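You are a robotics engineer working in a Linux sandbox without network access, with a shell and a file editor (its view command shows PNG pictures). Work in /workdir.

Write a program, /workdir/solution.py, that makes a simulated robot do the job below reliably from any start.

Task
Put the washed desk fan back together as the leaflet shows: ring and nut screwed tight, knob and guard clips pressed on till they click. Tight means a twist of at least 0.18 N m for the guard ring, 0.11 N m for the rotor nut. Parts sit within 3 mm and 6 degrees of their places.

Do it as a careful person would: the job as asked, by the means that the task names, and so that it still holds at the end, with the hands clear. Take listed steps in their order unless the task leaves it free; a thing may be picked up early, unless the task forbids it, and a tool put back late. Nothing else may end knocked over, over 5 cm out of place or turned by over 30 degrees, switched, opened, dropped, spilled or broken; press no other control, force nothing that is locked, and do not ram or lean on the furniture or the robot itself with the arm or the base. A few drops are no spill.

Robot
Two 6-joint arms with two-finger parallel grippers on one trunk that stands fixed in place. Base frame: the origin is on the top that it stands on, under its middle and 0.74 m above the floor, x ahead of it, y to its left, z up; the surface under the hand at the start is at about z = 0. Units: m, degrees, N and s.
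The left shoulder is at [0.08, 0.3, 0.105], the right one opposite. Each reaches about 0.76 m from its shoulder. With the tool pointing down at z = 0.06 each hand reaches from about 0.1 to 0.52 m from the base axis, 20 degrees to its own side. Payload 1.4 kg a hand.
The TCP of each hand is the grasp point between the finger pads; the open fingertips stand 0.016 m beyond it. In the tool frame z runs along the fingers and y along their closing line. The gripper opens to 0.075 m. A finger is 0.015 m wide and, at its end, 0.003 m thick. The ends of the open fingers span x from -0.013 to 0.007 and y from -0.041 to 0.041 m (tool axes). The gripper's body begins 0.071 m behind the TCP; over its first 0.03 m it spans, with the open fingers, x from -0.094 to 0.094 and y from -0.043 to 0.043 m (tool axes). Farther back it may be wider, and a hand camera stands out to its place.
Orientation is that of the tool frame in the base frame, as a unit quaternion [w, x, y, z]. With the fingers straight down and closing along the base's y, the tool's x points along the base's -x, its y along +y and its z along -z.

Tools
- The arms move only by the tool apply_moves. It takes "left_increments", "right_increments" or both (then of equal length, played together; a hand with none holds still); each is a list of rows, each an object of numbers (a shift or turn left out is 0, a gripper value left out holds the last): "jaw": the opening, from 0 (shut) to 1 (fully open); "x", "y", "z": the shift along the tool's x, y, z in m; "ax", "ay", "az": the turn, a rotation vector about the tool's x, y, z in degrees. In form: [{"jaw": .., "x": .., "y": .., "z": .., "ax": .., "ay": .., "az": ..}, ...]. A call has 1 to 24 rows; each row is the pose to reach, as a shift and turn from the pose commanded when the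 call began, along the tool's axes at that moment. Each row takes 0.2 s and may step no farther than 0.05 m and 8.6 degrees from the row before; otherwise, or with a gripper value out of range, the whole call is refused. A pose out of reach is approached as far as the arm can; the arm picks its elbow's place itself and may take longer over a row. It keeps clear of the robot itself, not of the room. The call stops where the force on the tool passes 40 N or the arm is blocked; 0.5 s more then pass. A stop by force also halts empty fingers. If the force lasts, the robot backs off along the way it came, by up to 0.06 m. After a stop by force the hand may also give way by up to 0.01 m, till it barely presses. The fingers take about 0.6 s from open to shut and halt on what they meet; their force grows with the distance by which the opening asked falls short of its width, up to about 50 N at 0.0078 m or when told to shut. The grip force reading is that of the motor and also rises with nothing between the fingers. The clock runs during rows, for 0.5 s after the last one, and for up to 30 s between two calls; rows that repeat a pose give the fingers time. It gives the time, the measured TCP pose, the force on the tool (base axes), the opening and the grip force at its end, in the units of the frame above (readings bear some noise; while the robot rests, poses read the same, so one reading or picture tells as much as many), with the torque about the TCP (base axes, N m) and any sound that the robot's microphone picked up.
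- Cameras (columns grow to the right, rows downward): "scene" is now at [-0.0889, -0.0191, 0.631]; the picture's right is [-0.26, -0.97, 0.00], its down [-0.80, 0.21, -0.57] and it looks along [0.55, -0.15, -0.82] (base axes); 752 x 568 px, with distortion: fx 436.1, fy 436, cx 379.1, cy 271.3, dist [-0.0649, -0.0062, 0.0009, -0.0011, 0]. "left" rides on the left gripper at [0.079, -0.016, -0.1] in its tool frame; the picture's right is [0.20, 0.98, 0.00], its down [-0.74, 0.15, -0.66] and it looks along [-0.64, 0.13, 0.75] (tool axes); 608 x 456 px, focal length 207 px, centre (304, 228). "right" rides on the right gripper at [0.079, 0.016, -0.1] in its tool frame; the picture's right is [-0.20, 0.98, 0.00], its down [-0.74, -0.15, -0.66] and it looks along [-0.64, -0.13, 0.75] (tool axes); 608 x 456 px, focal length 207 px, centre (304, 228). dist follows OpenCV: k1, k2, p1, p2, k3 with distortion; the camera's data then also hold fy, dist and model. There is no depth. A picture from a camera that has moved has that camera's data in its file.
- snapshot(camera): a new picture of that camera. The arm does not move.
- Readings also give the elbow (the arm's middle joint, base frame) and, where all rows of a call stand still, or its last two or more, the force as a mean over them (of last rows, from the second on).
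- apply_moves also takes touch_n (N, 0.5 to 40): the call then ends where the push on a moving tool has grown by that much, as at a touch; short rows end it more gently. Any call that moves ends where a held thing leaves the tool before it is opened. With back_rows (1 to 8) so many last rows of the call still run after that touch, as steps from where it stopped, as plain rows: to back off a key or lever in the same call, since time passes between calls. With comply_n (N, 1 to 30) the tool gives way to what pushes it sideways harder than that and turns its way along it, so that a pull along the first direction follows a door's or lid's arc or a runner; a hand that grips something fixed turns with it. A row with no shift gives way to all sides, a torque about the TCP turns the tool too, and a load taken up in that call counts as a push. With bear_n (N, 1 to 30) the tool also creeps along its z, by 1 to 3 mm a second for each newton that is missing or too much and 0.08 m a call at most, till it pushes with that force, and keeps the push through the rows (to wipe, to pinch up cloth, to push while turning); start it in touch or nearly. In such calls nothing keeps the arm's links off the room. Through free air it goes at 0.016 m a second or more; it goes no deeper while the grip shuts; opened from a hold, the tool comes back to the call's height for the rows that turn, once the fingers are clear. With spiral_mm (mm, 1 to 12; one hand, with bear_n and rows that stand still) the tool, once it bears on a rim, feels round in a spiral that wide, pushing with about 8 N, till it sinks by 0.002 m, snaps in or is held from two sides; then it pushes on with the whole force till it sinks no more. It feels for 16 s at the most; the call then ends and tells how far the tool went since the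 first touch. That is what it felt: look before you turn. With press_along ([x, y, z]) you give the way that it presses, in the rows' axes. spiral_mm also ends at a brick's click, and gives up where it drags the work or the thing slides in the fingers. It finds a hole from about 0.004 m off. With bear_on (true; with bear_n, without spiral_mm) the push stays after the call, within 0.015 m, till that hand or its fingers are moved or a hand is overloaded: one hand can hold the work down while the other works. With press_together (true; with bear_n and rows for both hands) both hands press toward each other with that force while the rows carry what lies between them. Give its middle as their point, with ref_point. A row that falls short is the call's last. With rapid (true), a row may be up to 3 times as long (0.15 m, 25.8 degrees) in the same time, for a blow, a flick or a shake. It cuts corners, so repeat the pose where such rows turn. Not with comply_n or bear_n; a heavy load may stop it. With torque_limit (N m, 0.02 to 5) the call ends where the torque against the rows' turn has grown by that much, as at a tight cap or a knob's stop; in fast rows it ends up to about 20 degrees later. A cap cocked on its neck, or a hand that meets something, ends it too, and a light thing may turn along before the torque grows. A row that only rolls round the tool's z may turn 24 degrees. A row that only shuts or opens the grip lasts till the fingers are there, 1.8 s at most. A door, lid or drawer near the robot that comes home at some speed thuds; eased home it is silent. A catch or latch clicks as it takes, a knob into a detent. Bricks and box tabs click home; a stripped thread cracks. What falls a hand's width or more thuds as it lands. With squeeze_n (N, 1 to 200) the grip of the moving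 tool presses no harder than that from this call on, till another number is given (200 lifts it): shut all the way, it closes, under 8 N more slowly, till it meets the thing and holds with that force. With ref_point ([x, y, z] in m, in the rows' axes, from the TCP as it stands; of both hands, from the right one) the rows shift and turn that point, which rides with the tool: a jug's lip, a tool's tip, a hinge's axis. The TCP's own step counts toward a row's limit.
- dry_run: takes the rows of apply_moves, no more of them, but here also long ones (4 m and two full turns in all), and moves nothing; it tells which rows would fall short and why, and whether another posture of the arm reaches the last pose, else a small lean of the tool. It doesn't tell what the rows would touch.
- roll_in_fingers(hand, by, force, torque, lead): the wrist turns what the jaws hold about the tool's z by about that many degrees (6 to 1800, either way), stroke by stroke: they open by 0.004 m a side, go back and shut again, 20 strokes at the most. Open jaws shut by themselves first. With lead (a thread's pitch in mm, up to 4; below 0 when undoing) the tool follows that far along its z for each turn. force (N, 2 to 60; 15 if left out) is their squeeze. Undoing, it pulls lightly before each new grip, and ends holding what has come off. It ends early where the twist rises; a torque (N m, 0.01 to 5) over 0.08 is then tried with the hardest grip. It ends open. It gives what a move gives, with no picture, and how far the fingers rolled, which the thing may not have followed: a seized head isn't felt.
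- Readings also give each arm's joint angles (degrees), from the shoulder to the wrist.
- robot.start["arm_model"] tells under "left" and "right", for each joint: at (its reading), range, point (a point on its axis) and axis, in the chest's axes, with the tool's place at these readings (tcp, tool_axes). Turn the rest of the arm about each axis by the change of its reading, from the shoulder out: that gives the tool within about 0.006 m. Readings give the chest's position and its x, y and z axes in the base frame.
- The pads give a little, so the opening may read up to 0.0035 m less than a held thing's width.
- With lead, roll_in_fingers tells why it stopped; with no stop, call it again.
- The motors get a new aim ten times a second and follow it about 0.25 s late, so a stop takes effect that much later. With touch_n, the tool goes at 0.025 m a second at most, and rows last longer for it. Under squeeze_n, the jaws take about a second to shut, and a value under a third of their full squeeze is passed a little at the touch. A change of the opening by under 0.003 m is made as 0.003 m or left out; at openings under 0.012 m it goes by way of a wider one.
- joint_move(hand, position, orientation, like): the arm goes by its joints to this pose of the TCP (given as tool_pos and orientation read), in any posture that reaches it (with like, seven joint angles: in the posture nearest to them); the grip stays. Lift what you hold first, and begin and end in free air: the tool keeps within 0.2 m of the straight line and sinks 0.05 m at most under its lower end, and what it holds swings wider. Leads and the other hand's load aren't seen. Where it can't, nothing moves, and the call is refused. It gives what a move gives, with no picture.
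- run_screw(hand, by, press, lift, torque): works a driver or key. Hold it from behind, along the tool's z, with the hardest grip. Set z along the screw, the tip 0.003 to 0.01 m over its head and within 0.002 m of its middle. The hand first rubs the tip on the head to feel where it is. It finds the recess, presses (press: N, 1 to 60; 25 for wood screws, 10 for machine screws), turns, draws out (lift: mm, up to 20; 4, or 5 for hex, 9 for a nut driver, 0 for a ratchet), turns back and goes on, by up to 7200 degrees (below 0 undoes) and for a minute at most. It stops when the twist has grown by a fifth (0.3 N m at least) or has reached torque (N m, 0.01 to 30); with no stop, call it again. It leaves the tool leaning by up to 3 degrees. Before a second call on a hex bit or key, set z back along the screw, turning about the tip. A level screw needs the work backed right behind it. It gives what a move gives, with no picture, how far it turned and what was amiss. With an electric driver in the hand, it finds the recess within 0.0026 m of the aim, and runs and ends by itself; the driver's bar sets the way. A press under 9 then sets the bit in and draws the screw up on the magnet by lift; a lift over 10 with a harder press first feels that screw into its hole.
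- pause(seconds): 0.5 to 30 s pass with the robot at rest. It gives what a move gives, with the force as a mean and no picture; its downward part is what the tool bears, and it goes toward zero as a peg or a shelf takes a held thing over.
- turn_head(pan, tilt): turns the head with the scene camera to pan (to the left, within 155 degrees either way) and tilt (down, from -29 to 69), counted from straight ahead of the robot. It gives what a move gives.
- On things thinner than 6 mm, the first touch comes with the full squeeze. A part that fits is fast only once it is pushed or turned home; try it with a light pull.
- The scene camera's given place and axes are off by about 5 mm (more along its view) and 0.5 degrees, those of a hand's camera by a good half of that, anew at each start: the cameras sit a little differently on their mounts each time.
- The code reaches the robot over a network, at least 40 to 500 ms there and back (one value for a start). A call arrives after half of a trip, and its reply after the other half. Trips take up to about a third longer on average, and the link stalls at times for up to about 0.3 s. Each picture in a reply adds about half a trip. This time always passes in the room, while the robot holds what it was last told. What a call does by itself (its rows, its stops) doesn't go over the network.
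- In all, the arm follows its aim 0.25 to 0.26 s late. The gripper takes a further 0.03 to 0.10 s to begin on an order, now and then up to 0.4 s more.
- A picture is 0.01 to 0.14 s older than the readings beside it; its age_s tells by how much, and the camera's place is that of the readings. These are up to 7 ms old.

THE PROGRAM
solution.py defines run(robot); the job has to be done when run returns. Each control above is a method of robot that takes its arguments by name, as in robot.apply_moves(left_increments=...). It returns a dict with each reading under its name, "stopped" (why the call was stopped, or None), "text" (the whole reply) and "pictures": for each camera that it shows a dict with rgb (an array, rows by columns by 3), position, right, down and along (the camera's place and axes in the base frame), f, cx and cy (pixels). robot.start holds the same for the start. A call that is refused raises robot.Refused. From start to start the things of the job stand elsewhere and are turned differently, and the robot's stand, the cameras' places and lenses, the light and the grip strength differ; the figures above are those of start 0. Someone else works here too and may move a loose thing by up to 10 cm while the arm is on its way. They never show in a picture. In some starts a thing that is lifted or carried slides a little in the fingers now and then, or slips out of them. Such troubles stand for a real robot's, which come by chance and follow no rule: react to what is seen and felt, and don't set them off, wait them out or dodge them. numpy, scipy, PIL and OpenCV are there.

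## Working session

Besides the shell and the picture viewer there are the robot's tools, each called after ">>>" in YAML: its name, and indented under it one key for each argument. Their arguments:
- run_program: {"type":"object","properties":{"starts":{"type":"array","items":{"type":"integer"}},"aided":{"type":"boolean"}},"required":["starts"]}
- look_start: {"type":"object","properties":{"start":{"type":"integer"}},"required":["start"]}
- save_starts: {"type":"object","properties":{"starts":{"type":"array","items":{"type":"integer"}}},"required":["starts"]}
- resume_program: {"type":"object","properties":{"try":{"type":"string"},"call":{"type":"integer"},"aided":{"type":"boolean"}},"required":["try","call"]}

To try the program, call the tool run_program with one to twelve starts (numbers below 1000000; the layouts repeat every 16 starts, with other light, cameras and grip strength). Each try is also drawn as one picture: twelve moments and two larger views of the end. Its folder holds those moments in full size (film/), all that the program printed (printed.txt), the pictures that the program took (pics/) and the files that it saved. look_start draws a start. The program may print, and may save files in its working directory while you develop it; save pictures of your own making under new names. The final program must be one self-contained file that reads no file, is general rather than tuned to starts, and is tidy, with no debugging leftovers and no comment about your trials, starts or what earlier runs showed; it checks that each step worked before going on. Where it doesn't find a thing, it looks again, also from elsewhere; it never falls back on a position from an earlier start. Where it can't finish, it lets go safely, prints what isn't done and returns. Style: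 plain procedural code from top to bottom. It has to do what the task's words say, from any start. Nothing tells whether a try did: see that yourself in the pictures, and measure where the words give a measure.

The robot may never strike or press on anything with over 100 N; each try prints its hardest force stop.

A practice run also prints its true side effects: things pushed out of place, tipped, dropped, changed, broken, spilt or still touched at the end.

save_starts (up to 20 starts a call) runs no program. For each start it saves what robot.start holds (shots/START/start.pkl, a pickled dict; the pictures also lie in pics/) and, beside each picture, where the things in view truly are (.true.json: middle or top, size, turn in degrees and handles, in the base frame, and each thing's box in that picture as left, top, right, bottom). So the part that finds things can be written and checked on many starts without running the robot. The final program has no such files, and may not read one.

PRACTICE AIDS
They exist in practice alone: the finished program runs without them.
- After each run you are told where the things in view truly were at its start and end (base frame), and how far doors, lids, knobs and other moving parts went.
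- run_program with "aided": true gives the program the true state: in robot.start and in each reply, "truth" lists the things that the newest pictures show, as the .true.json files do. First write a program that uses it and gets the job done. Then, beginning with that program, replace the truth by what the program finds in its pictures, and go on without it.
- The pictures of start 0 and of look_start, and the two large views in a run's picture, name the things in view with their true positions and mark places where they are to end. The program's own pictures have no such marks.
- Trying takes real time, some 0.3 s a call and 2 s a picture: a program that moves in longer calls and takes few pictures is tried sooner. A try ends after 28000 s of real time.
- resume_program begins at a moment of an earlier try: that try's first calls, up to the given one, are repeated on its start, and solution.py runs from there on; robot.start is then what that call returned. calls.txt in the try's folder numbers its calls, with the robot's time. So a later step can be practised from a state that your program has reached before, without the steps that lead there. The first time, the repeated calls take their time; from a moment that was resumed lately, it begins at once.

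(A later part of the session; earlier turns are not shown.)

>>> run_program:
  starts: [144,145,146,147,148,149]
  aided: true

```text
start 144: the program ran to its end; ended at 1258 s after 588 calls; force stops 0; side effects: df clip0 is still touched; picture: runs/036_start144/film.png
truly, at the start (base frame, m): desk fan body middle [0.319, -0.182, 0.084], turned 177.0 degrees; rear guard middle [0.379, 0.214, 0.036], turned -5.0 degrees; fan rotor middle [0.254, -0.429, 0.02], turned -55.0 degrees; front guard middle [0.397, -0.582, 0.029], turned -90.0 degrees; speed knob middle [0.16, 0.234, 0.008], turned -177.0 degrees; guard ring middle [0.454, -0.006, 0.011], turned 166.0 degrees; rotor nut middle [0.217, 0.205, 0.015], turned 7.0 degrees; guard clip middle [0.19, -0.029, 0.013], turned -86.0 degrees; guard clip middle [0.263, -0.015, 0.013], turned 134.0 degrees; guard clip middle [0.434, -0.431, 0.013], turned 179.0 degrees; guard clip middle [0.284, -0.596, 0.013], turned 58.0 degrees; daisy t-shirt middle [0.282, 0.437, 0.044], its own corners (two of the hem, then the upper outer ends) [[0.29, 0.343, 0.003], [0.264, 0.447, 0.002], [0.411, 0.356, 0.012], [0.223, 0.368, 0.001]], the middle of its top edge [0.314, 0.547, 0.005], 12% lying open; right fan tray middle [0.335, -0.515, 0.006], turned -90.0 degrees; left fan tray middle [0.335, 0.125, 0.006], turned -90.0 degrees
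truly, at the end (base frame, m): desk fan body middle [0.265, -0.162, 0.084], turned 158.0 degrees; rear guard middle [0.252, -0.193, 0.136], turned -22.0 degrees; fan rotor middle [0.252, -0.193, 0.141], turned -11.0 degrees; front guard middle [0.245, -0.196, 0.177], turned -12.0 degrees; speed knob middle [0.295, -0.089, 0.03], turned 117.0 degrees; guard ring middle [0.252, -0.193, 0.115], turned 120.0 degrees; rotor nut middle [0.252, -0.193, 0.166], turned -72.0 degrees; guard clip middle [0.141, -0.255, 0.191], turned -78.0 degrees; guard clip middle [0.263, -0.015, 0.013], turned 134.0 degrees; guard clip middle [0.434, -0.431, 0.013], turned 179.0 degrees; guard clip middle [0.284, -0.596, 0.013], turned 58.0 degrees; left fan tray middle [0.335, 0.125, 0.006], turned -90.0 degrees; right fan tray middle [0.335, -0.515, 0.006], turned -90.0 degrees; desk fan leaflet middle [0.597, -0.195, 0.133], turned -90.0 degrees
Setback: the clip does not click.
Setback: no way to put the clip down.
Setback: no way to put the clip down.
Setback: no way to put the clip down.
Setback: no way to put the clip down.
Setback: no way to put the clip down.
Setback: no way to put the clip down.
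Setback: no way to put the clip down.
Setback: no way to put the clip down.
Setback: no way to put the clip down.
Not done: mount clip, mount clip, mount clip, mount clip

start 145: the program ran to its end; ended at 740 s after 413 calls; force stops 0; side effects: none; picture: runs/036_start145/film.png
truly, at the start (base frame, m): desk fan body middle [0.367, -0.091, 0.084], turned -105.0 degrees; rear guard middle [0.453, 0.274, 0.037], turned 89.0 degrees; fan rotor middle [0.254, -0.329, 0.02], turned -55.0 degrees; front guard middle [0.397, -0.482, 0.029], turned -90.0 degrees; speed knob middle [0.264, 0.343, 0.013], turned -144.0 degrees; guard ring middle [0.391, 0.104, 0.011], turned -122.0 degrees; rotor nut middle [0.243, 0.212, 0.015], turned 129.0 degrees; guard clip middle [0.197, 0.124, 0.013], turned 125.0 degrees; guard clip middle [0.235, 0.146, 0.013], turned 52.0 degrees; guard clip middle [0.27, -0.569, 0.013], turned 18.0 degrees; guard clip middle [0.211, -0.498, 0.013], turned 91.0 degrees; left fan tray middle [0.335, 0.225, 0.006], turned -90.0 degrees; right fan tray middle [0.335, -0.415, 0.006], turned -90.0 degrees; daisy t-shirt middle [0.282, 0.537, 0.044], its own corners (two of the hem, then the upper outer ends) [[0.29, 0.443, 0.003], [0.264, 0.547, 0.002], [0.411, 0.456, 0.012], [0.223, 0.468, 0.001]], the middle of its top edge [0.314, 0.647, 0.005], 12% lying open; desk fan leaflet middle [0.597, -0.095, 0.133], turned -90.0 degrees
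truly, at the end (base frame, m): desk fan body middle [0.225, -0.024, 0.084], turned -118.0 degrees; rear guard middle [0.255, -0.04, 0.136], turned 62.0 degrees; fan rotor middle [0.254, -0.329, 0.02], turned -55.0 degrees; front guard middle [0.397, -0.482, 0.029], turned -90.0 degrees; speed knob middle [0.156, 0.013, 0.03], turned 70.0 degrees; guard ring middle [0.255, -0.04, 0.115], turned -163.0 degrees; rotor nut middle [0.243, 0.212, 0.015], turned 129.0 degrees; guard clip middle [0.197, 0.124, 0.013], turned 125.0 degrees; guard clip middle [0.235, 0.146, 0.013], turned 52.0 degrees; guard clip middle [0.27, -0.569, 0.013], turned 18.0 degrees; guard clip middle [0.211, -0.498, 0.013], turned 91.0 degrees; daisy t-shirt middle [0.282, 0.537, 0.044], its own corners (two of the hem, then the upper outer ends) [[0.29, 0.443, 0.003], [0.264, 0.547, 0.002], [0.411, 0.456, 0.012], [0.223, 0.468, 0.001]], the middle of its top edge [0.314, 0.647, 0.005], 12% lying open; right fan tray middle [0.335, -0.415, 0.006], turned -90.0 degrees; left fan tray middle [0.335, 0.225, 0.006], turned -90.0 degrees
Setback: the knob has been moved.
Setback: the ring is not down on its seat.
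Setback: the fan is not where it was.
Setback: the fan is not where it was.
Setback: the fan is not where it was.
Setback: the fan is not where it was.
Not done: screw ring, mount rotor, mount nut, screw nut, mount front guard, mount clip, mount clip, mount clip, mount clip

start 146: the program ran to its end; ended at 1021 s after 499 calls; force stops 0; side effects: df rotor is still touched; picture: runs/036_start146/film.png
truly, at the start (base frame, m): desk fan body middle [0.399, -0.131, 0.084], turned 100.0 degrees; rear guard middle [0.457, 0.259, 0.036], turned -164.0 degrees; fan rotor middle [0.304, -0.379, 0.02], turned -55.0 degrees; front guard middle [0.447, -0.532, 0.029], turned -90.0 degrees; speed knob middle [0.492, 0.132, 0.013], turned 99.0 degrees; guard ring middle [0.462, 0.061, 0.011], turned -84.0 degrees; rotor nut middle [0.279, 0.17, 0.015], turned 98.0 degrees; guard clip middle [0.223, 0.213, 0.013], turned -129.0 degrees; guard clip middle [0.33, 0.235, 0.013], turned -33.0 degrees; guard clip middle [0.259, -0.545, 0.013], turned -134.0 degrees; guard clip middle [0.26, -0.6, 0.013], turned 126.0 degrees; left fan tray middle [0.36, 0.16, 0.006], turned -84.0 degrees; right fan tray middle [0.385, -0.465, 0.006], turned -90.0 degrees; daisy t-shirt middle [0.332, 0.487, 0.044], its own corners (two of the hem, then the upper outer ends) [[0.34, 0.393, 0.003], [0.314, 0.497, 0.002], [0.461, 0.406, 0.012], [0.273, 0.418, 0.001]], the middle of its top edge [0.364, 0.597, 0.005], 12% lying open; desk fan leaflet middle [0.647, -0.145, 0.133], turned -90.0 degrees
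truly, at the end (base frame, m): desk fan body middle [0.29, -0.097, 0.084], turned 86.0 degrees; rear guard middle [0.255, -0.095, 0.136], turned 85.0 degrees; fan rotor middle [0.165, -0.474, 0.24], turned -105.0 degrees; front guard middle [0.447, -0.532, 0.029], turned -90.0 degrees; speed knob middle [0.367, -0.103, 0.03], turned 83.0 degrees; guard ring middle [0.256, -0.094, 0.115], turned -147.0 degrees; rotor nut middle [0.279, 0.17, 0.015], turned 98.0 degrees; guard clip middle [0.223, 0.213, 0.013], turned -129.0 degrees; guard clip middle [0.33, 0.235, 0.013], turned -33.0 degrees; daisy t-shirt middle [0.332, 0.487, 0.044], its own corners (two of the hem, then the upper outer ends) [[0.34, 0.393, 0.003], [0.314, 0.497, 0.002], [0.461, 0.406, 0.012], [0.273, 0.418, 0.001]], the middle of its top edge [0.364, 0.597, 0.005], 12% lying open; right fan tray middle [0.385, -0.465, 0.006], turned -90.0 degrees; left fan tray middle [0.361, 0.16, 0.006], turned -84.0 degrees
Setback: no way over the place of the rear guard.
Setback: missed the rotor.
Setback: the rotor is not where it was seen.
Setback: the rotor is not where it was seen.
Setback: the rotor is not where it was seen.
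Setback: the rotor is not where it was seen.
Not done: mount rotor, mount nut, screw nut, mount front guard, mount clip, mount clip, mount clip, mount clip

start 147: the program ran to its end; ended at 1314 s after 649 calls; force stops 0; side effects: none; picture: runs/036_start147/film.png
truly, at the start (base frame, m): desk fan body middle [0.422, -0.052, 0.084], turned -90.0 degrees; rear guard middle [0.376, 0.378, 0.036], turned -179.0 degrees; fan rotor middle [0.304, -0.279, 0.02], turned -55.0 degrees; front guard middle [0.447, -0.432, 0.029], turned -90.0 degrees; speed knob middle [0.245, 0.217, 0.013], turned -8.0 degrees; guard ring middle [0.475, 0.165, 0.011], turned -90.0 degrees; rotor nut middle [0.407, 0.185, 0.015], turned -52.0 degrees; guard clip middle [0.202, 0.264, 0.007], turned 85.0 degrees; guard clip middle [0.329, 0.165, 0.013], turned 155.0 degrees; guard clip middle [0.464, -0.311, 0.013], turned 121.0 degrees; guard clip middle [0.327, -0.431, 0.013], turned -129.0 degrees; left fan tray middle [0.385, 0.275, 0.006], turned -90.0 degrees; right fan tray middle [0.385, -0.365, 0.006], turned -90.0 degrees; daisy t-shirt middle [0.332, 0.587, 0.044], its own corners (two of the hem, then the upper outer ends) [[0.34, 0.493, 0.003], [0.314, 0.597, 0.002], [0.461, 0.506, 0.012], [0.273, 0.518, 0.001]], the middle of its top edge [0.364, 0.697, 0.005], 12% lying open; desk fan leaflet middle [0.647, -0.045, 0.133], turned -90.0 degrees
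truly, at the end (base frame, m): desk fan body middle [0.24, 0.001, 0.084], turned -111.0 degrees; rear guard middle [0.271, -0.011, 0.136], turned 159.0 degrees; fan rotor middle [0.271, -0.011, 0.141], turned -10.0 degrees; front guard middle [0.271, -0.01, 0.177], turned -21.0 degrees; speed knob middle [0.167, 0.029, 0.03], turned -92.0 degrees; guard ring middle [0.271, -0.011, 0.115], turned -148.0 degrees; rotor nut middle [0.271, -0.011, 0.166], turned -94.0 degrees; guard clip middle [0.202, 0.264, 0.007], turned 85.0 degrees; guard clip middle [0.329, 0.165, 0.013], turned 155.0 degrees; guard clip middle [0.464, -0.311, 0.013], turned 121.0 degrees; guard clip middle [0.327, -0.431, 0.013], turned -129.0 degrees; daisy t-shirt middle [0.332, 0.587, 0.044], its own corners (two of the hem, then the upper outer ends) [[0.34, 0.493, 0.003], [0.314, 0.597, 0.002], [0.461, 0.506, 0.012], [0.273, 0.518, 0.001]], the middle of its top edge [0.364, 0.697, 0.005], 12% lying open; right fan tray middle [0.385, -0.365, 0.006], turned -90.0 degrees; left fan tray middle [0.385, 0.275, 0.006], turned -90.0 degrees
Setback: cannot turn the clip over.
Setback: cannot turn the clip over.
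Setback: cannot turn the clip over.
Setback: cannot turn the clip over.
Setback: cannot turn the clip over.
Not done: mount clip, mount clip, mount clip, mount clip

start 148: the program ran to its end; ended at 704 s after 394 calls; force stops 3, the hardest at 41 N; side effects: df rotor is still touched; picture: runs/036_start148/film.png
truly, at the start (base frame, m): desk fan body middle [0.391, 0.175, 0.084], turned 87.0 degrees; rear guard middle [0.42, 0.571, 0.036], turned 18.0 degrees; fan rotor middle [0.304, -0.079, 0.02], turned -55.0 degrees; front guard middle [0.447, -0.232, 0.029], turned -90.0 degrees; speed knob middle [0.27, 0.328, 0.013], turned 0.0 degrees; guard ring middle [0.451, 0.375, 0.011], turned -16.0 degrees; rotor nut middle [0.344, 0.414, 0.015], turned -117.0 degrees; guard clip middle [0.245, 0.544, 0.013], turned -123.0 degrees; guard clip middle [0.304, 0.321, 0.013], turned 86.0 degrees; guard clip middle [0.211, -0.231, 0.008], turned -179.0 degrees; guard clip middle [0.517, -0.113, 0.013], turned 96.0 degrees; right fan tray middle [0.385, -0.165, 0.006], turned -90.0 degrees; left fan tray middle [0.385, 0.475, 0.006], turned -90.0 degrees; desk fan leaflet middle [0.647, 0.155, 0.133], turned -90.0 degrees
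truly, at the end (base frame, m): desk fan body middle [0.293, 0.13, 0.084], turned 70.0 degrees; rear guard middle [0.26, 0.142, 0.136], turned -20.0 degrees; fan rotor middle [0.161, -0.472, 0.233], turned -151.0 degrees; front guard middle [0.447, -0.232, 0.029], turned -90.0 degrees; speed knob middle [0.366, 0.104, 0.03], turned -25.0 degrees; guard ring middle [0.261, 0.142, 0.115], turned -85.0 degrees; rotor nut middle [0.344, 0.414, 0.015], turned -117.0 degrees; guard clip middle [0.245, 0.544, 0.013], turned -123.0 degrees; guard clip middle [0.304, 0.321, 0.013], turned 86.0 degrees; guard clip middle [0.211, -0.231, 0.008], turned -179.0 degrees; guard clip middle [0.517, -0.113, 0.013], turned 96.0 degrees; left fan tray middle [0.385, 0.475, 0.006], turned -90.0 degrees; daisy t-shirt middle [0.332, 0.787, 0.044], its own corners (two of the hem, then the upper outer ends) [[0.34, 0.693, 0.003], [0.314, 0.797, 0.002], [0.461, 0.706, 0.012], [0.273, 0.718, 0.001]], the middle of its top edge [0.364, 0.897, 0.005], 12% lying open
Setback: missed the rotor.
Setback: the rotor is not where it was seen.
Setback: cannot look at the rotor.
Setback: cannot look at the rotor.
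Setback: cannot look at the rotor.
Not done: mount rotor, mount nut, screw nut, mount front guard, mount clip, mount clip, mount clip, mount clip

start 149: the program ran to its end; ended at 1350 s after 722 calls; force stops 0; side effects: df clip3 is still touched; picture: runs/036_start149/film.png
truly, at the start (base frame, m): desk fan body middle [0.412, 0.202, 0.084], turned -83.0 degrees; rear guard middle [0.443, 0.537, 0.036], turned -90.0 degrees; fan rotor middle [0.304, -0.079, 0.02], turned -55.0 degrees; front guard middle [0.447, -0.232, 0.029], turned -90.0 degrees; speed knob middle [0.268, 0.444, 0.013], turned -163.0 degrees; guard ring middle [0.477, 0.337, 0.011], turned -118.0 degrees; rotor nut middle [0.415, 0.358, 0.015], turned -86.0 degrees; guard clip middle [0.368, 0.385, 0.013], turned 19.0 degrees; guard clip middle [0.306, 0.355, 0.013], turned 169.0 degrees; guard clip middle [0.458, -0.09, 0.013], turned -23.0 degrees; guard clip middle [0.245, -0.217, 0.013], turned 23.0 degrees; right fan tray middle [0.385, -0.165, 0.006], turned -90.0 degrees; left fan tray middle [0.385, 0.475, 0.006], turned -90.0 degrees; desk fan leaflet middle [0.647, 0.155, 0.133], turned -90.0 degrees
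truly, at the end (base frame, m): desk fan body middle [0.237, 0.166, 0.084], turned -116.0 degrees; rear guard middle [0.267, 0.151, 0.136], turned 153.0 degrees; fan rotor middle [0.267, 0.151, 0.141], turned 0.0 degrees; front guard middle [0.263, 0.14, 0.177], turned 0.0 degrees; speed knob middle [0.167, 0.2, 0.03], turned 100.0 degrees; guard ring middle [0.267, 0.151, 0.115], turned 105.0 degrees; rotor nut middle [0.267, 0.151, 0.166], turned -130.0 degrees; guard clip middle [0.368, 0.385, 0.013], turned 19.0 degrees; guard clip middle [0.306, 0.355, 0.013], turned 169.0 degrees; guard clip middle [0.458, -0.09, 0.013], turned -23.0 degrees; guard clip middle [0.247, -0.218, 0.052], turned 26.0 degrees; right fan tray middle [0.385, -0.165, 0.006], turned -90.0 degrees; left fan tray middle [0.385, 0.475, 0.006], turned -90.0 degrees
Setback: the nut has been moved.
Setback: the clip does not click.
Setback: no way down to the clip.
Setback: the clip does not click.
Setback: no way to put the clip down.
Setback: no way to put the clip down.
Setback: no way to put the clip down.
Setback: no way to put the clip down.
Setback: no way to put the clip down.
Setback: no way to put the clip down.
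Setback: no way to put the clip down.
Not done: mount clip, mount clip, mount clip, mount clip
```

```bash
cd /workdir; cut -c1-330 runs/036_start144/log.txt | grep -v -E "CK|calibrate|line_up|stroke |twists -?[0-9]+:-?[0-9.]+ turned" | head -120 | awk 'NR<14 || /twists|TROUBLE|inspect|choose|watch|>>|carried|fan \(/ || NR>70' | cut -c1-300
```

```text
[42 76] found body 0.71 (320 -216) front guard 0.42 (518 -285) rear guard 0.69 (377 216) rotor 0.78 (257 -423) ring 0.85 (455 0) nut 0.91 (215 210) knob 0.90 (155 234) clip 0.90 (263 -12) clip 0.86 (191 -30) clip 0.78 (440 -429) clip 0.61 (290 -588) back 0.56 {'left': 0.49, 'right': np.float64(0.73)
[42 76] stand (0.0 0.0 -0.6 | 0.1 -0.2 0.0)
[56 121] found body 0.79 (323 -216) front guard 0.56 (404 -582) rear guard 0.72 (377 219) rotor 0.74 (260 -423) ring 0.71 (452 0) nut 0.79 (218 207) knob 0.77 (158 234) clip 0.86 (263 -9) clip 0.84 (443 -429) clip 0.76 (191 -30) clip 0.76 (290 -600) back 0.56 {'left': 0.49, 'right': np.float64(0.8)}
[56 121] ===== place_body body
[62 139] examine right body (318.1 -213.2 -0.1 | -0.1 0.1 87.3) f0.84 T(317 -216 0 | tilt 0 yaw 87) d3
[62 139] spot (260.0 -190.0 0.0 | -0.0 0.0 87.3)
[62 139] choose right body merit 0.99 tilt 16 aside 9 -2 pinch [  0.     0.   117.42]
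[70 156] take right body f0.91 gap 25.2 grip err [-1.1  -0.03 -0.36] d4
[72 158]   carried (317.5 -214.8 27.9 | -0.4 0.4 87.7) T(315 -218 26 | tilt 1 yaw 87) [[0.026, 0.196]]
[74 161]   carried (262.9 -193.9 30.0 | -0.7 -0.6 87.8) T(259 -196 27 | tilt 1 yaw 87) [[0.027, 0.198]]
[76 165]   carried (260.6 -193.2 0.7 | -0.1 -0.9 87.7) T(258 -196 -1 | tilt 1 yaw 87) [[-0.001, 0.17]]
[77 165]   carried (260.6 -193.2 0.7 | -0.1 -0.9 87.7) T(258 -196 -1 | tilt 1 yaw 87) [[-0.001, 0.17]]
[86 182] examine right body (261.2 -194.1 -0.2 | -0.0 0.3 87.2) f0.84 T(260 -197 0 | tilt 0 yaw 87) d5
[93 203] choose left knob merit 0.56 tilt 4 aside 49 29 pinch [ 0.01 -0.01 14.4 ]
[104 236] watch right True dist 271
[120 254]   >> apply_moves None heard: snap
[132 285] choose left rear guard merit 0.75 tilt 40 aside -25 39 pinch [ 82.41 -30.    43.45]
[143 316] watch right True dist 223
[184 362] fan (261.9 -193.0 0.9 | 0.3 0.3 87.2) f0.64 d36
[184 362] inspect rear guard (-0.5 -0.2 105.4 | -0.1 0.3 -0.2) f0.69 T(260 -197 105 | tilt 0 yaw -3) T(260 -197 0 | tilt 0 yaw 87) d37
[191 382] choose left ring merit 0.80 tilt 36 aside -4 5 pinch [ 0.   -0.   10.88]
[201 412] watch right True dist 232
[232 446] fan (261.3 -193.4 1.1 | -0.1 0.3 87.6) f0.72 d57
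[232 446] inspect ring (0.3 0.0 114.9 | 0.1 -0.3 -110.3) f0.78 T(260 -197 115 | tilt 0 yaw 145) T(260 -197 0 | tilt 0 yaw 87) d58
[238 468] fan (259.7 -194.6 0.3 | -0.2 0.3 87.5) f0.71 d59
[297 607]   twists 27:0.12 25:0.07 23:0.07 20:0.09 18:0.11 15:0.15 13:0.23 11:0.17 9:0.33 7:0.31 4:0.27 3:0.48 0:0.47 turned [740]
[299 610] fan (256.3 -193.6 0.4 | -0.3 0.3 84.5) f0.57 d60
[299 610] inspect ring (0.0 -0.4 108.4 | -0.3 0.4 -110.2) f0.73 T(256 -195 109 | tilt 0 yaw 126) T(256 -195 0 | tilt 0 yaw 74) d61
[299 610] ===== mount rotor
[305 626] examine right rotor (255.8 -426.2 7.5 | -0.2 0.3 36.6) f0.85 T(254 -429 5 | tilt 0 yaw -55) d62
[305 626] choose right rotor merit 0.98 tilt 20 aside 9 -4 pinch [-0.   -0.   29.19]
[311 636] take right rotor f0.77 gap 34.7 grip err [-0.43 -0.01  0.77] d63
[313 639]   load rotor f0.71 dgrip [ 0.4  0.3  0.1 -0.2  0.  -0. ] d64
[315 651] watch left True dist 253
[317 651]   load rotor f0.72 dgrip [-0.3 -0.2  0.9 -0.2  0.2  0.2] rel (-1.9 0.2 181.4 | 0.6 0.0 -1.3) fan f0.71 d65
[322 657]   load rotor f0.71 dgrip [-0.  -0.1  0.2 -0.1 -0.1  0.2] rel (-1.0 2.3 173.9 | -0.3 -0.2 0.4) fan f0.71 d66
[323 660]   dip 13.9 True [-0.8, -1.5, 0.3]
[325 660]   load rotor f0.68 dgrip [ 0.1  0.  -0.3  0.1 -0.2  0.1] rel (-0.3 0.4 160.2 | 3.2 2.4 -0.0) fan f0.69 d67
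[331 670] fan (257.2 -192.9 0.4 | -0.2 0.2 83.9) f0.72 d68
[331 670] inspect rotor (0.0 0.4 125.7 | -0.3 0.1 1.0) f0.71 T(256 -195 125 | tilt 1 yaw -7) T(256 -195 0 | tilt 0 yaw 74) d69
[331 670] ===== mount nut
[338 690]   rim at 43
[338 690] examine left nut (215.6 207.6 5.8 | -0.7 -1.8 6.0) f0.95 T(217 205 5 | tilt 0 yaw 7) d79
[338 690] choose left nut merit 0.77 tilt 38 aside 38 2 pinch [ 0.    0.   11.88]
[344 705] take left nut f0.91 gap 26.8 grip err [-0.93 -0.05  0.15] d80
[346 707]   load nut f0.77 dgrip [-0.7  0.1  1.  -0.   0.7  0. ] d81
[349 722] watch right True dist 225
[351 722]   load nut f0.82 dgrip [ 0.9 -0.  -1.3 -0.1  0.2  0. ] rel (-0.5 0.7 184.2 | -0.4 -0.2 -150.5) fan f0.68 d82
[358 731]   load nut f0.78 dgrip [-0.1  0.  -0.1  0.  -0.3 -0. ] rel (1.4 0.6 170.9 | -0.7 -0.4 -150.8) fan f0.65 d83
[359 734]   dip 10.9 True [-1.8, 6.8, -2.8]
[361 734]   load nut f0.78 dgrip [-0.1 -0.   0.1 -0.  -1.2 -0. ] rel (0.2 0.1 164.1 | -0.6 0.5 -150.4) fan f0.62 d84
[366 740] fan (256.2 -192.6 1.3 | -0.2 0.3 86.3) f0.69 d85
[366 740] inspect nut (-0.2 0.1 163.7 | 0.3 0.4 -150.2) f0.81 T(256 -195 164 | tilt 0 yaw -65) T(256 -195 0 | tilt 0 yaw 74) d86
[366 740] ===== screw nut
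[372 760] fan (256.2 -192.6 0.5 | -0.2 0.3 80.3) f0.63 d87
[491 1081]   twists 30:0.20 28:0.20 25:0.21 22:0.23 20:0.28 18:0.36 17:0.54 13:0.28 turned [2170]
[493 1084] fan (253.7 -191.3 0.8 | -0.2 0.3 78.4) f0.64 d88
[493 1084] inspect nut (0.1 -0.3 155.6 | 0.1 -0.4 -150.3) f0.85 T(252 -193 157 | tilt 0 yaw -72) T(252 -194 0 | tilt 0 yaw 68) d89
[493 1084] ===== mount front guard
[499 1099] examine right front guard (400.9 -579.4 6.1 | -0.2 0.2 0.4) f0.90 T(397 -582 5 | tilt 0 yaw -90) d90
[499 1099] choose right front guard merit 0.96 tilt 20 aside -10 -1 pinch [ 0.   -0.   43.19]
[509 1116] take right front guard f0.84 gap 42.4 grip err [-1.64 -0.46 -0.14] d91
[511 1118]   load front guard f0.73 dgrip [-0.1  0.2 -0.1 -0.1  0.1  0.1] d92
[514 1134] watch left True dist 254
[516 1134]   load front guard f0.70 dgrip [-0.2  0.1  0.  -0.   0.1 -0.1] rel (-0.5 2.9 180.0 | 0.7 0.4 0.6) fan f0.58 d93
[523 1142]   load front guard f0.71 dgrip [ 0.   0.  -0.  -0.1 -0.   0. ] rel (-2.1 1.8 173.1 | -1.3 -0.7 -0.2) fan f0.61 d94
[524 1146]   dip 14.1 True [-0.4, -1.0, -0.5]
[526 1146]   load front guard f0.73 dgrip [ 0.1 -0.   0.  -0.   0.   0. ] rel (1.0 -2.1 157.0 | 1.8 2.0 -0.5) fan f0.55 d95
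[532 1155] fan (253.6 -191.3 0.5 | -0.3 0.5 73.8) f0.60 d96
[532 1155] inspect front guard (1.2 -0.7 152.9 | 0.1 -0.0 0.7) f0.53 T(254 -192 153 | tilt 0 yaw -12) T(252 -194 0 | tilt 0 yaw 68) d97
[532 1155] ===== mount clip
[539 1175]   rim at 2
[539 1175] examine right clip (188.5 -28.1 7.6 | -1.1 -1.1 -4.2) f0.91 T(190 -29 5 | tilt 0 yaw -86) d107
[539 1175] choose right clip merit 0.77 tilt 41 aside -40 4 pinch [ 0.05 -0.04 13.95]
[545 1192] take right clip f0.74 gap 13.5 grip err [ 1.13 -0.02 -0.86] d108
[547 1194]   load clip f0.75 dgrip [-12.8   0.2  -5.4  -0.4 -16.6  -0. ] d110
```

```bash
cd /workdir; git add -A >/dev/null 2>&1; git commit -qm "wip after run 036" ; wc -l src/*.py; cat src/a_geometry.py src/b_motion.py
```

```text
   228 src/a_geometry.py
   170 src/b_motion.py
   188 src/c_cameras.py
   144 src/d_shapes.py
   200 src/e_fitting.py
   174 src/f_planning.py
   220 src/g_survey.py
   362 src/h_handling.py
   262 src/i_assembly.py
   107 src/j_main.py
  2055 total
"""Puts the washed desk fan back together in the order of its leaflet."""
import math

import cv2
import numpy as np
from scipy import ndimage, sparse
from scipy.linalg import block_diag
from scipy.sparse.csgraph import connected_components
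from scipy.spatial import ConvexHull
from scipy.spatial.transform import Rotation

HANDS = ('left', 'right')
UP = np.array([0., 0., 1.])
MM = 0.001
DEG = math.pi / 180
FULL_GAP = 0.075
NOW = {}    # the robot, its newest readings and what it has heard
ARM = {}    # per hand: joint model, calibration, command, load
WORLD = []  # the fan's body and its loose parts, where they were last seen
FITTED = []  # the parts that are on the body
FLOOR = dict(heaps=np.zeros((0, 4)), rims=np.zeros((0, 4)), back=0.5, side=dict(left=0.49, right=0.49))    # the table
STAND = dict(pose=np.eye(4), head=np.eye(4))    # the robot's stand on the table; the head camera's mount


# ---------------------------------------------------------------- geometry
# A pose is a 4 x 4 matrix. Angles are in radians unless a name says otherwise.

def skew(v):
    return np.array([[0, -v[2], v[1]], [v[2], 0, -v[0]], [-v[1], v[0], 0]], float)


def rot(v):
    angle = math.sqrt(v[0] * v[0] + v[1] * v[1] + v[2] * v[2])
    k = skew(v)
    if angle < 1e-9:
        return np.eye(3) + k
    return np.eye(3) + math.sin(angle) / angle * k + (1 - math.cos(angle)) / angle ** 2 * k @ k


def rotvec(r):
    v = np.array([r[2, 1] - r[1, 2], r[0, 2] - r[2, 0], r[1, 0] - r[0, 1]]) / 2
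    sin, cos = math.sqrt(v @ v), (r[0, 0] + r[1, 1] + r[2, 2] - 1) / 2
    if cos < -0.95:
        return Rotation.from_matrix(r).as_rotvec()
    return v if sin < 1e-9 else v * math.atan2(sin, cos) / sin


def pose(position=(0, 0, 0), rotation=None):
    t = np.eye(4)
    t[:3, 3] = position
    if rotation is not None:
        t[:3, :3] = rotation
    return t


def upright(position, yaw=0.):
    return pose(position, rot(UP * yaw))


def inv(t):
    return pose(-t[:3, :3].T @ t[:3, 3], t[:3, :3].T)


def apply(t, points):
    return np.asarray(points, float) @ t[:3, :3].T + t[:3, 3]


def nudged(t, step):
    """The pose shifted by step[:3] and turned about its own origin by step[3:]."""
    return pose(t[:3, 3] + step[:3], rot(step[3:]) @ t[:3, :3])


def raised(t, height):
    return pose(t[:3, 3] + UP * height, t[:3, :3])


def gap(a, b):
    """The step that takes pose a to pose b."""
    return np.concatenate([b[:3, 3] - a[:3, 3], rotvec(b[:3, :3] @ a[:3, :3].T)])


def norm(v):
    return float(np.linalg.norm(v))


def wrap(angle, period=2 * math.pi):
    return (angle + period / 2) % period - period / 2


def yaw_of(t):
    return math.atan2(t[1, 0] - t[0, 1], t[0, 0] + t[1, 1])


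def lean_of(t):
    return math.acos(max(-1., min(1., t[2, 2])))


def orthonormal(columns):
    u, _, vt = np.linalg.svd(np.array(columns, float).T)
    return u @ vt


def hand_axes(heading, tilt):
    """Tool axes with a level closing line, the fingers leaning from straight down toward the heading."""
    return rot(UP * heading) @ rot([0, -tilt, 0]) @ np.diag([-1., 1., -1.])


# -------------------------------------------------------------- kinematics
# The joint readings come from the motors. The links stand off them by an offset that is
# calibrated at each start, and bend a little under load.

JOINTS = [0, 1, 3, 4, 5, 6]
BEND = np.array([0.04, 0.04, 0.07, 0.12, 0.6, 0.3]) * DEG    # per N m
PLAY = np.array([0.1, 0., 0., 0.03, 0.06, 0.03]) * DEG


def set_up_arm(hand, start):
    model = start['arm_model'][hand]
    chest = np.array(start['chest position'])
    axes = np.array(model['axis'])[JOINTS]
    arm = ARM[hand] = dict(
        at=np.radians(model['at'])[JOINTS], range=np.radians(model['range'])[JOINTS],
        point=np.array(model['point'])[JOINTS] + chest, axis=axes / np.linalg.norm(axes, axis=1)[:, None],
        tool=pose(model['tcp'] + chest, orthonormal(model['tool_axes'])),
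        offset=np.zeros(6), shift=np.zeros(3), mount=np.eye(4), slack=np.zeros(6), load=None,
        sag=np.array([0., -0.15, 0.1, -0.1, 0., 0.]) * DEG, drag=np.array([0.22, 0.5, 0.27, 0.33, 0.32, 0.27]) * DEG)
    arm['k'] = np.array([skew(a) for a in arm['axis']])
    arm['kk'] = arm['k'] @ arm['k']
    arm['camera'] = inv(arm['tool']) @ given_pose(start['pictures'][hand])
    arm['aim'] = arm['q'] = arm['at'].copy()


def given_pose(picture):
    return pose(picture['position'], orthonormal([picture['right'], picture['down'], picture['along']]))


def chain(hand, q):
    """Tool pose, joint points and joint axes for these link angles."""
    arm = ARM[hand]
    d = (q - arm['at'])[:, None, None]
    turns = np.eye(3) + np.sin(d) * arm['k'] + (1 - np.cos(d)) * arm['kk']
    r, t = np.eye(3), np.zeros(3)
    points, axes = np.empty((6, 3)), np.empty((6, 3))
    for i in range(6):
        points[i], axes[i] = r @ arm['point'][i] + t, r @ arm['axis'][i]
        r = r @ turns[i]
        t = points[i] - r @ arm['point'][i]
    return pose(t, r) @ arm['tool'], points, axes


def levers(point, points, axes):
    """Jacobian of a frame at this point."""
    d, a = (point - points).T, axes.T
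    return np.array([a[1] * d[2] - a[2] * d[1], a[2] * d[0] - a[0] * d[2], a[0] * d[1] - a[1] * d[0], *a])


def jacobian(hand, q):
    tool, points, axes = chain(hand, q)
    return levers(tool[:3, 3], points, axes)


def weight_torques(tool, points, axes):
    centres = np.array([points[0], (points[1] + points[2]) / 2, (points[2] + points[3]) / 2, points[4], points[5],
                        apply(tool, [-0.035, 0, -0.095])])
    weights = 9.8 * np.array([0, 1.2, 0.9, 0.45, 0.4, 0.6])
    beyond = np.cumsum((weights[:, None] * centres)[::-1], 0)[::-1] - np.cumsum(weights[::-1])[::-1, None] * points
    return axes[:, 1] * beyond[:, 0] - axes[:, 0] * beyond[:, 1]


def link_angles(hand, q, slack=0.):
    return q + ARM[hand]['offset'] + BEND * weight_torques(*chain(hand, q)) + slack


def footing(hand):
    return STAND['pose'] @ pose(ARM[hand]['shift'])


def true_tool(hand, q, slack=0.):
    return footing(hand) @ chain(hand, link_angles(hand, q, slack))[0]


def solve_chain(hand, target, q):
    for _ in range(25):
        tool, points, axes = chain(hand, q)
        error = gap(tool, target)
        if np.abs(error).max() < 2e-5:
            return q
        j = levers(tool[:3, 3], points, axes)
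        step = np.linalg.solve(j.T @ j + 1e-5 * np.eye(6), j.T @ error)
        q = q + step * min(1., 0.5 / np.abs(step).max())
    return None


def motor_angles(hand, target, near=None):
    """Motor angles that truly bring the tool to this pose, or None."""
    arm = ARM[hand]
    target = inv(footing(hand)) @ target
    if near is None:
        near = np.array([bearing(hand, target[:3, 3]) * arm['axis'][0, 2], 0.35, 1.4, 1., math.pi / 2, 0.])
    links = solve_chain(hand, target, near)
    if links is None:
        return None
    return 2 * (links - arm['offset']) + arm['offset'] - link_angles(hand, links - arm['offset'])


def margin(hand, q):
    """How far the joints are from their ends, and the hand's camera from the upper arm."""
    if q is None:
        return -1.
    ends, folded = ARM[hand]['range'], 1.
    if q[2] > 110 * DEG:
        tool, points, _ = chain(hand, q)
        apart = np.linalg.norm(np.linspace(points[1], points[2], 7) - apply(tool, ARM[hand]['camera'][:3, 3]), axis=1)
        folded = (apart - np.array([75, 66, 58, 58, 58, 58, 58]) * MM).min() / 0.08
    return float(min((q - ends[:, 0]).min(), (ends[:, 1] - q).min(), q[2] - 18 * DEG, folded))


def bearing(hand, point):
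    d = np.asarray(point)[:2] - ARM[hand]['point'][0, :2]
    return math.atan2(d[1], d[0])


def reach(hand, point):
    return norm(np.asarray(point)[:2] - ARM[hand]['point'][0, :2])


def around(hand, angle, radius, height):
    return np.append(ARM[hand]['point'][0, :2] + radius * np.array([math.cos(angle), math.sin(angle)]), height)


# ------------------------------------------------------------------ motion
# Each joint is a spring with friction. Aims are set beyond the wanted angles by what the
# friction takes, and by what is needed for a push.

STIFF = np.array([80., 80., 80., 10., 10., 10.])    # N m per radian
SCATTER = 0.16 * DEG                                # how exactly a joint can be put


def need(condition, trouble):
    if not condition:
        raise RuntimeError(trouble)


def call(name, **arguments):
    reply = getattr(NOW['robot'], name)(**arguments)
    if 'left_tool_pos' in reply:
        take_readings(reply)
    NOW['heard'] += reply['text'].partition('heard:')[2].partition('\n')[0]
    return reply


def take_readings(reply):
    NOW['reply'] = reply
    for hand in HANDS:
        arm = ARM[hand]
        w, x, y, z = reply[hand + '_orientation']
        read = pose(reply[hand + '_tool_pos'], Rotation.from_quat([x, y, z, w]).as_matrix())
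        q = np.radians(reply[hand + '_joint angles'])[JOINTS]
        tool, points, axes = chain(hand, q)
        weight = np.array([1 / 1e-4] * 3 + [1 / 8e-4] * 3)
        j = levers(tool[:3, 3], points, axes) * weight[:, None]
        q = q + np.linalg.solve(j.T @ j + np.eye(6) / 6e-4 ** 2, j.T @ (gap(tool, read) * weight))
        moved = np.abs(q - arm['q']) > 0.08 * DEG
        arm['slack'] = np.clip(arm['slack'] - (q - arm['q']) * moved, -PLAY, PLAY)
        arm['q'] = q


def tool_now(hand):
    return true_tool(hand, ARM[hand]['q'], ARM[hand]['slack'])


def rows_for(hand, aims, jaw):
    start = chain(hand, ARM[hand]['aim'])[0]
    rows = []
    for q in aims:
        t = inv(start) @ chain(hand, q)[0]
        values = np.concatenate([t[:3, 3], np.degrees(rotvec(t[:3, :3]))])
        rows.append(dict(zip(('x', 'y', 'z', 'ax', 'ay', 'az'), map(float, values))))
        if jaw is not None:
            rows[-1]['jaw'] = float(min(1., max(0., jaw)))
    return rows


def play(hand, aims, jaw=None, **options):
    """Sends a hand through these joint aims. Tells whether it ran without a stop."""
    arm = ARM[hand]
    path = [arm['aim']]
    for q in aims:
        step = gap(chain(hand, path[-1])[0], chain(hand, q)[0])
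        path += list(np.linspace(path[-1], q, 2 + int(max(norm(step[:3]) / 0.046, norm(step[3:]) / (7.9 * DEG))))[1:])
    for first in range(1, len(path), 24):
        piece = path[first:first + 24]
        reply = call('apply_moves', **{hand + '_increments': rows_for(hand, piece, jaw)}, **options)
        if reply['stopped'] or 'out of reach' in reply['text']:
            arm['aim'] = arm['q']
            return False
        arm['aim'] = piece[-1]
    return True


def drive(hand, path, pushes=None, learn=False, **options):
    """Takes the motors through these angles. Pushes: a force and a torque at the TCP for each of them."""
    arm = ARM[hand]
    aims, held, way = [], arm['q'], np.zeros(6)
    for k, q in enumerate(path):
        moving = np.abs(q - held) > 0.06 * DEG
        way, held = np.where(moving, np.sign(q - held), way), np.where(moving, q, held)
        aims.append(q + arm['sag'] + way * arm['drag'])
        if pushes is not None:
            aims[-1] += jacobian(hand, q).T @ pushes[k] / STIFF
    done = play(hand, aims, **options)
    if done and learn:
        miss = np.clip(path[-1] - arm['q'], -0.6 * DEG, 0.6 * DEG) * np.abs(way)
        arm['sag'] = arm['sag'] + 0.45 * miss
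        arm['drag'] = np.clip(arm['drag'] + 0.15 * miss * way, 0.1 * DEG, 1.2 * DEG)
    return done


def paced(hand, corners, stride):
    """Motor angles along these corners, a row's length apart, that start and end gently."""
    fine = np.vstack([np.linspace(a, b, 5)[1:] for a, b in zip(corners, corners[1:])])
    fine = np.vstack([corners[0], fine])
    tools = [chain(hand, q)[0] for q in fine]
    steps = [gap(a, b) for a, b in zip(tools, tools[1:])]
    way = np.cumsum([0] + [max(norm(s[:3]) / stride, norm(s[3:]) / min(6.5 * DEG, 5 * stride), 1e-6) for s in steps])
    last = min(1., way[-1])
    main = np.linspace(0, way[-1] - 0.6 * last, math.ceil(way[-1] - 0.6 * last) + 1)
    stops = np.concatenate([[0.35 * main[1]], main[1:], way[-1] - last * np.array([0.3, 0.12, 0.035, 0])])
    return list(np.array([np.interp(stops, way, angles) for angles in fine.T]).T)


def line(hand, target):
    """Motor angles along the straight line to this pose, or None."""
    corners = [ARM[hand]['q']]
    start = true_tool(hand, corners[0])
    step = gap(start, target)
    count = math.ceil(max(norm(step[:3]) / 0.015, norm(step[3:]) / (10 * DEG), 1))
    for k in range(1, count + 1):
        corners.append(motor_angles(hand, nudged(start, step * k / count), corners[-1]))
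        if margin(hand, corners[-1]) < min(0.7 * DEG, margin(hand, corners[0])):
            return None
    return corners


def glide(hand, target, stride=0.012, learn=True):
    corners = line(hand, target)
    return corners is not None and drive(hand, paced(hand, corners, stride), learn=learn)


def dip_way(hand, point):
    """How this point of the tool moves for each metre that the shoulder alone lowers it, and the angles for that."""
    tool, points, axes = chain(hand, link_angles(hand, ARM[hand]['q']))
    lever = footing(hand)[:3, :3] @ levers(apply(tool, point), points, axes)[:3, 1]
    return lever / -lever[2], np.eye(6)[1] / -lever[2]


def dip(hand, point, depth):
    """Lowers or lifts the hand by the shoulder alone: the other joints stick, so the path is exact."""
    q, step = ARM[hand]['q'], depth * dip_way(hand, point)[1]
    return drive(hand, [q + step * f for f in np.linspace(0, 1, 3 + int(abs(depth) / 0.002))[1:]] + [q + step])


def settle(hand, target, point, across=0.5 * MM, up=1.2 * MM, turn=1. * DEG, hover=0., tries=7):
    """Brings this point of the tool to its place in the target pose, moving only the joints that help.

    With hover it ends that much higher, from where a dip leads to the place."""
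    weight = np.diag(1 / np.array([across, across, up, turn, turn, turn]))
    if hover:
        way, angles = dip_way(hand, point)
        weight[:2, 2] = way[:2] / across
        target = nudged(target, -hover * jacobian(hand, ARM[hand]['q']) @ angles)
    for attempt in range(tries + 1):
        q = ARM[hand]['q']
        error = weight @ gap(tool_now(hand) @ pose(point), target @ pose(point))
        if max(norm(error[:2]), abs(error[2]), norm(error[3:])) < 1 or attempt == tries:
            return norm(error[:2]) < 2
        tool, points, axes = chain(hand, link_angles(hand, q))
        j = weight @ levers(apply(tool, point), points, axes)
        choices = []
        for subset in range(1, 64):
            used = j * [(subset >> i) & 1 for i in range(6)]
            step = np.linalg.solve(used.T @ used + np.eye(6) / (20 * DEG) ** 2, used.T @ error)
            choices.append((norm(error - used @ step) ** 2 + norm(used * SCATTER) ** 2, subset, step))
        step = min(choices)[2]
        step = np.where(np.abs(step) > 1e-9, np.sign(step) * np.maximum(np.abs(step), 0.07 * DEG), 0)
        wanted = np.clip(q + step, *(ARM[hand]['range'] + [0.5 * DEG, -0.5 * DEG]).T)
        if not drive(hand, [q + (wanted - q) * f for f in (0.5, 0.85, 1)], learn=True):
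            return False


def set_jaw(hand, opening):
    """Opens or shuts the fingers; returns the gap between them."""
    play(hand, [ARM[hand]['aim']] * 2, opening / FULL_GAP)
    return finger_gap(hand)


def finger_gap(hand):
    return NOW['reply'][hand + '_finger_gap']bash: git: command not found
```

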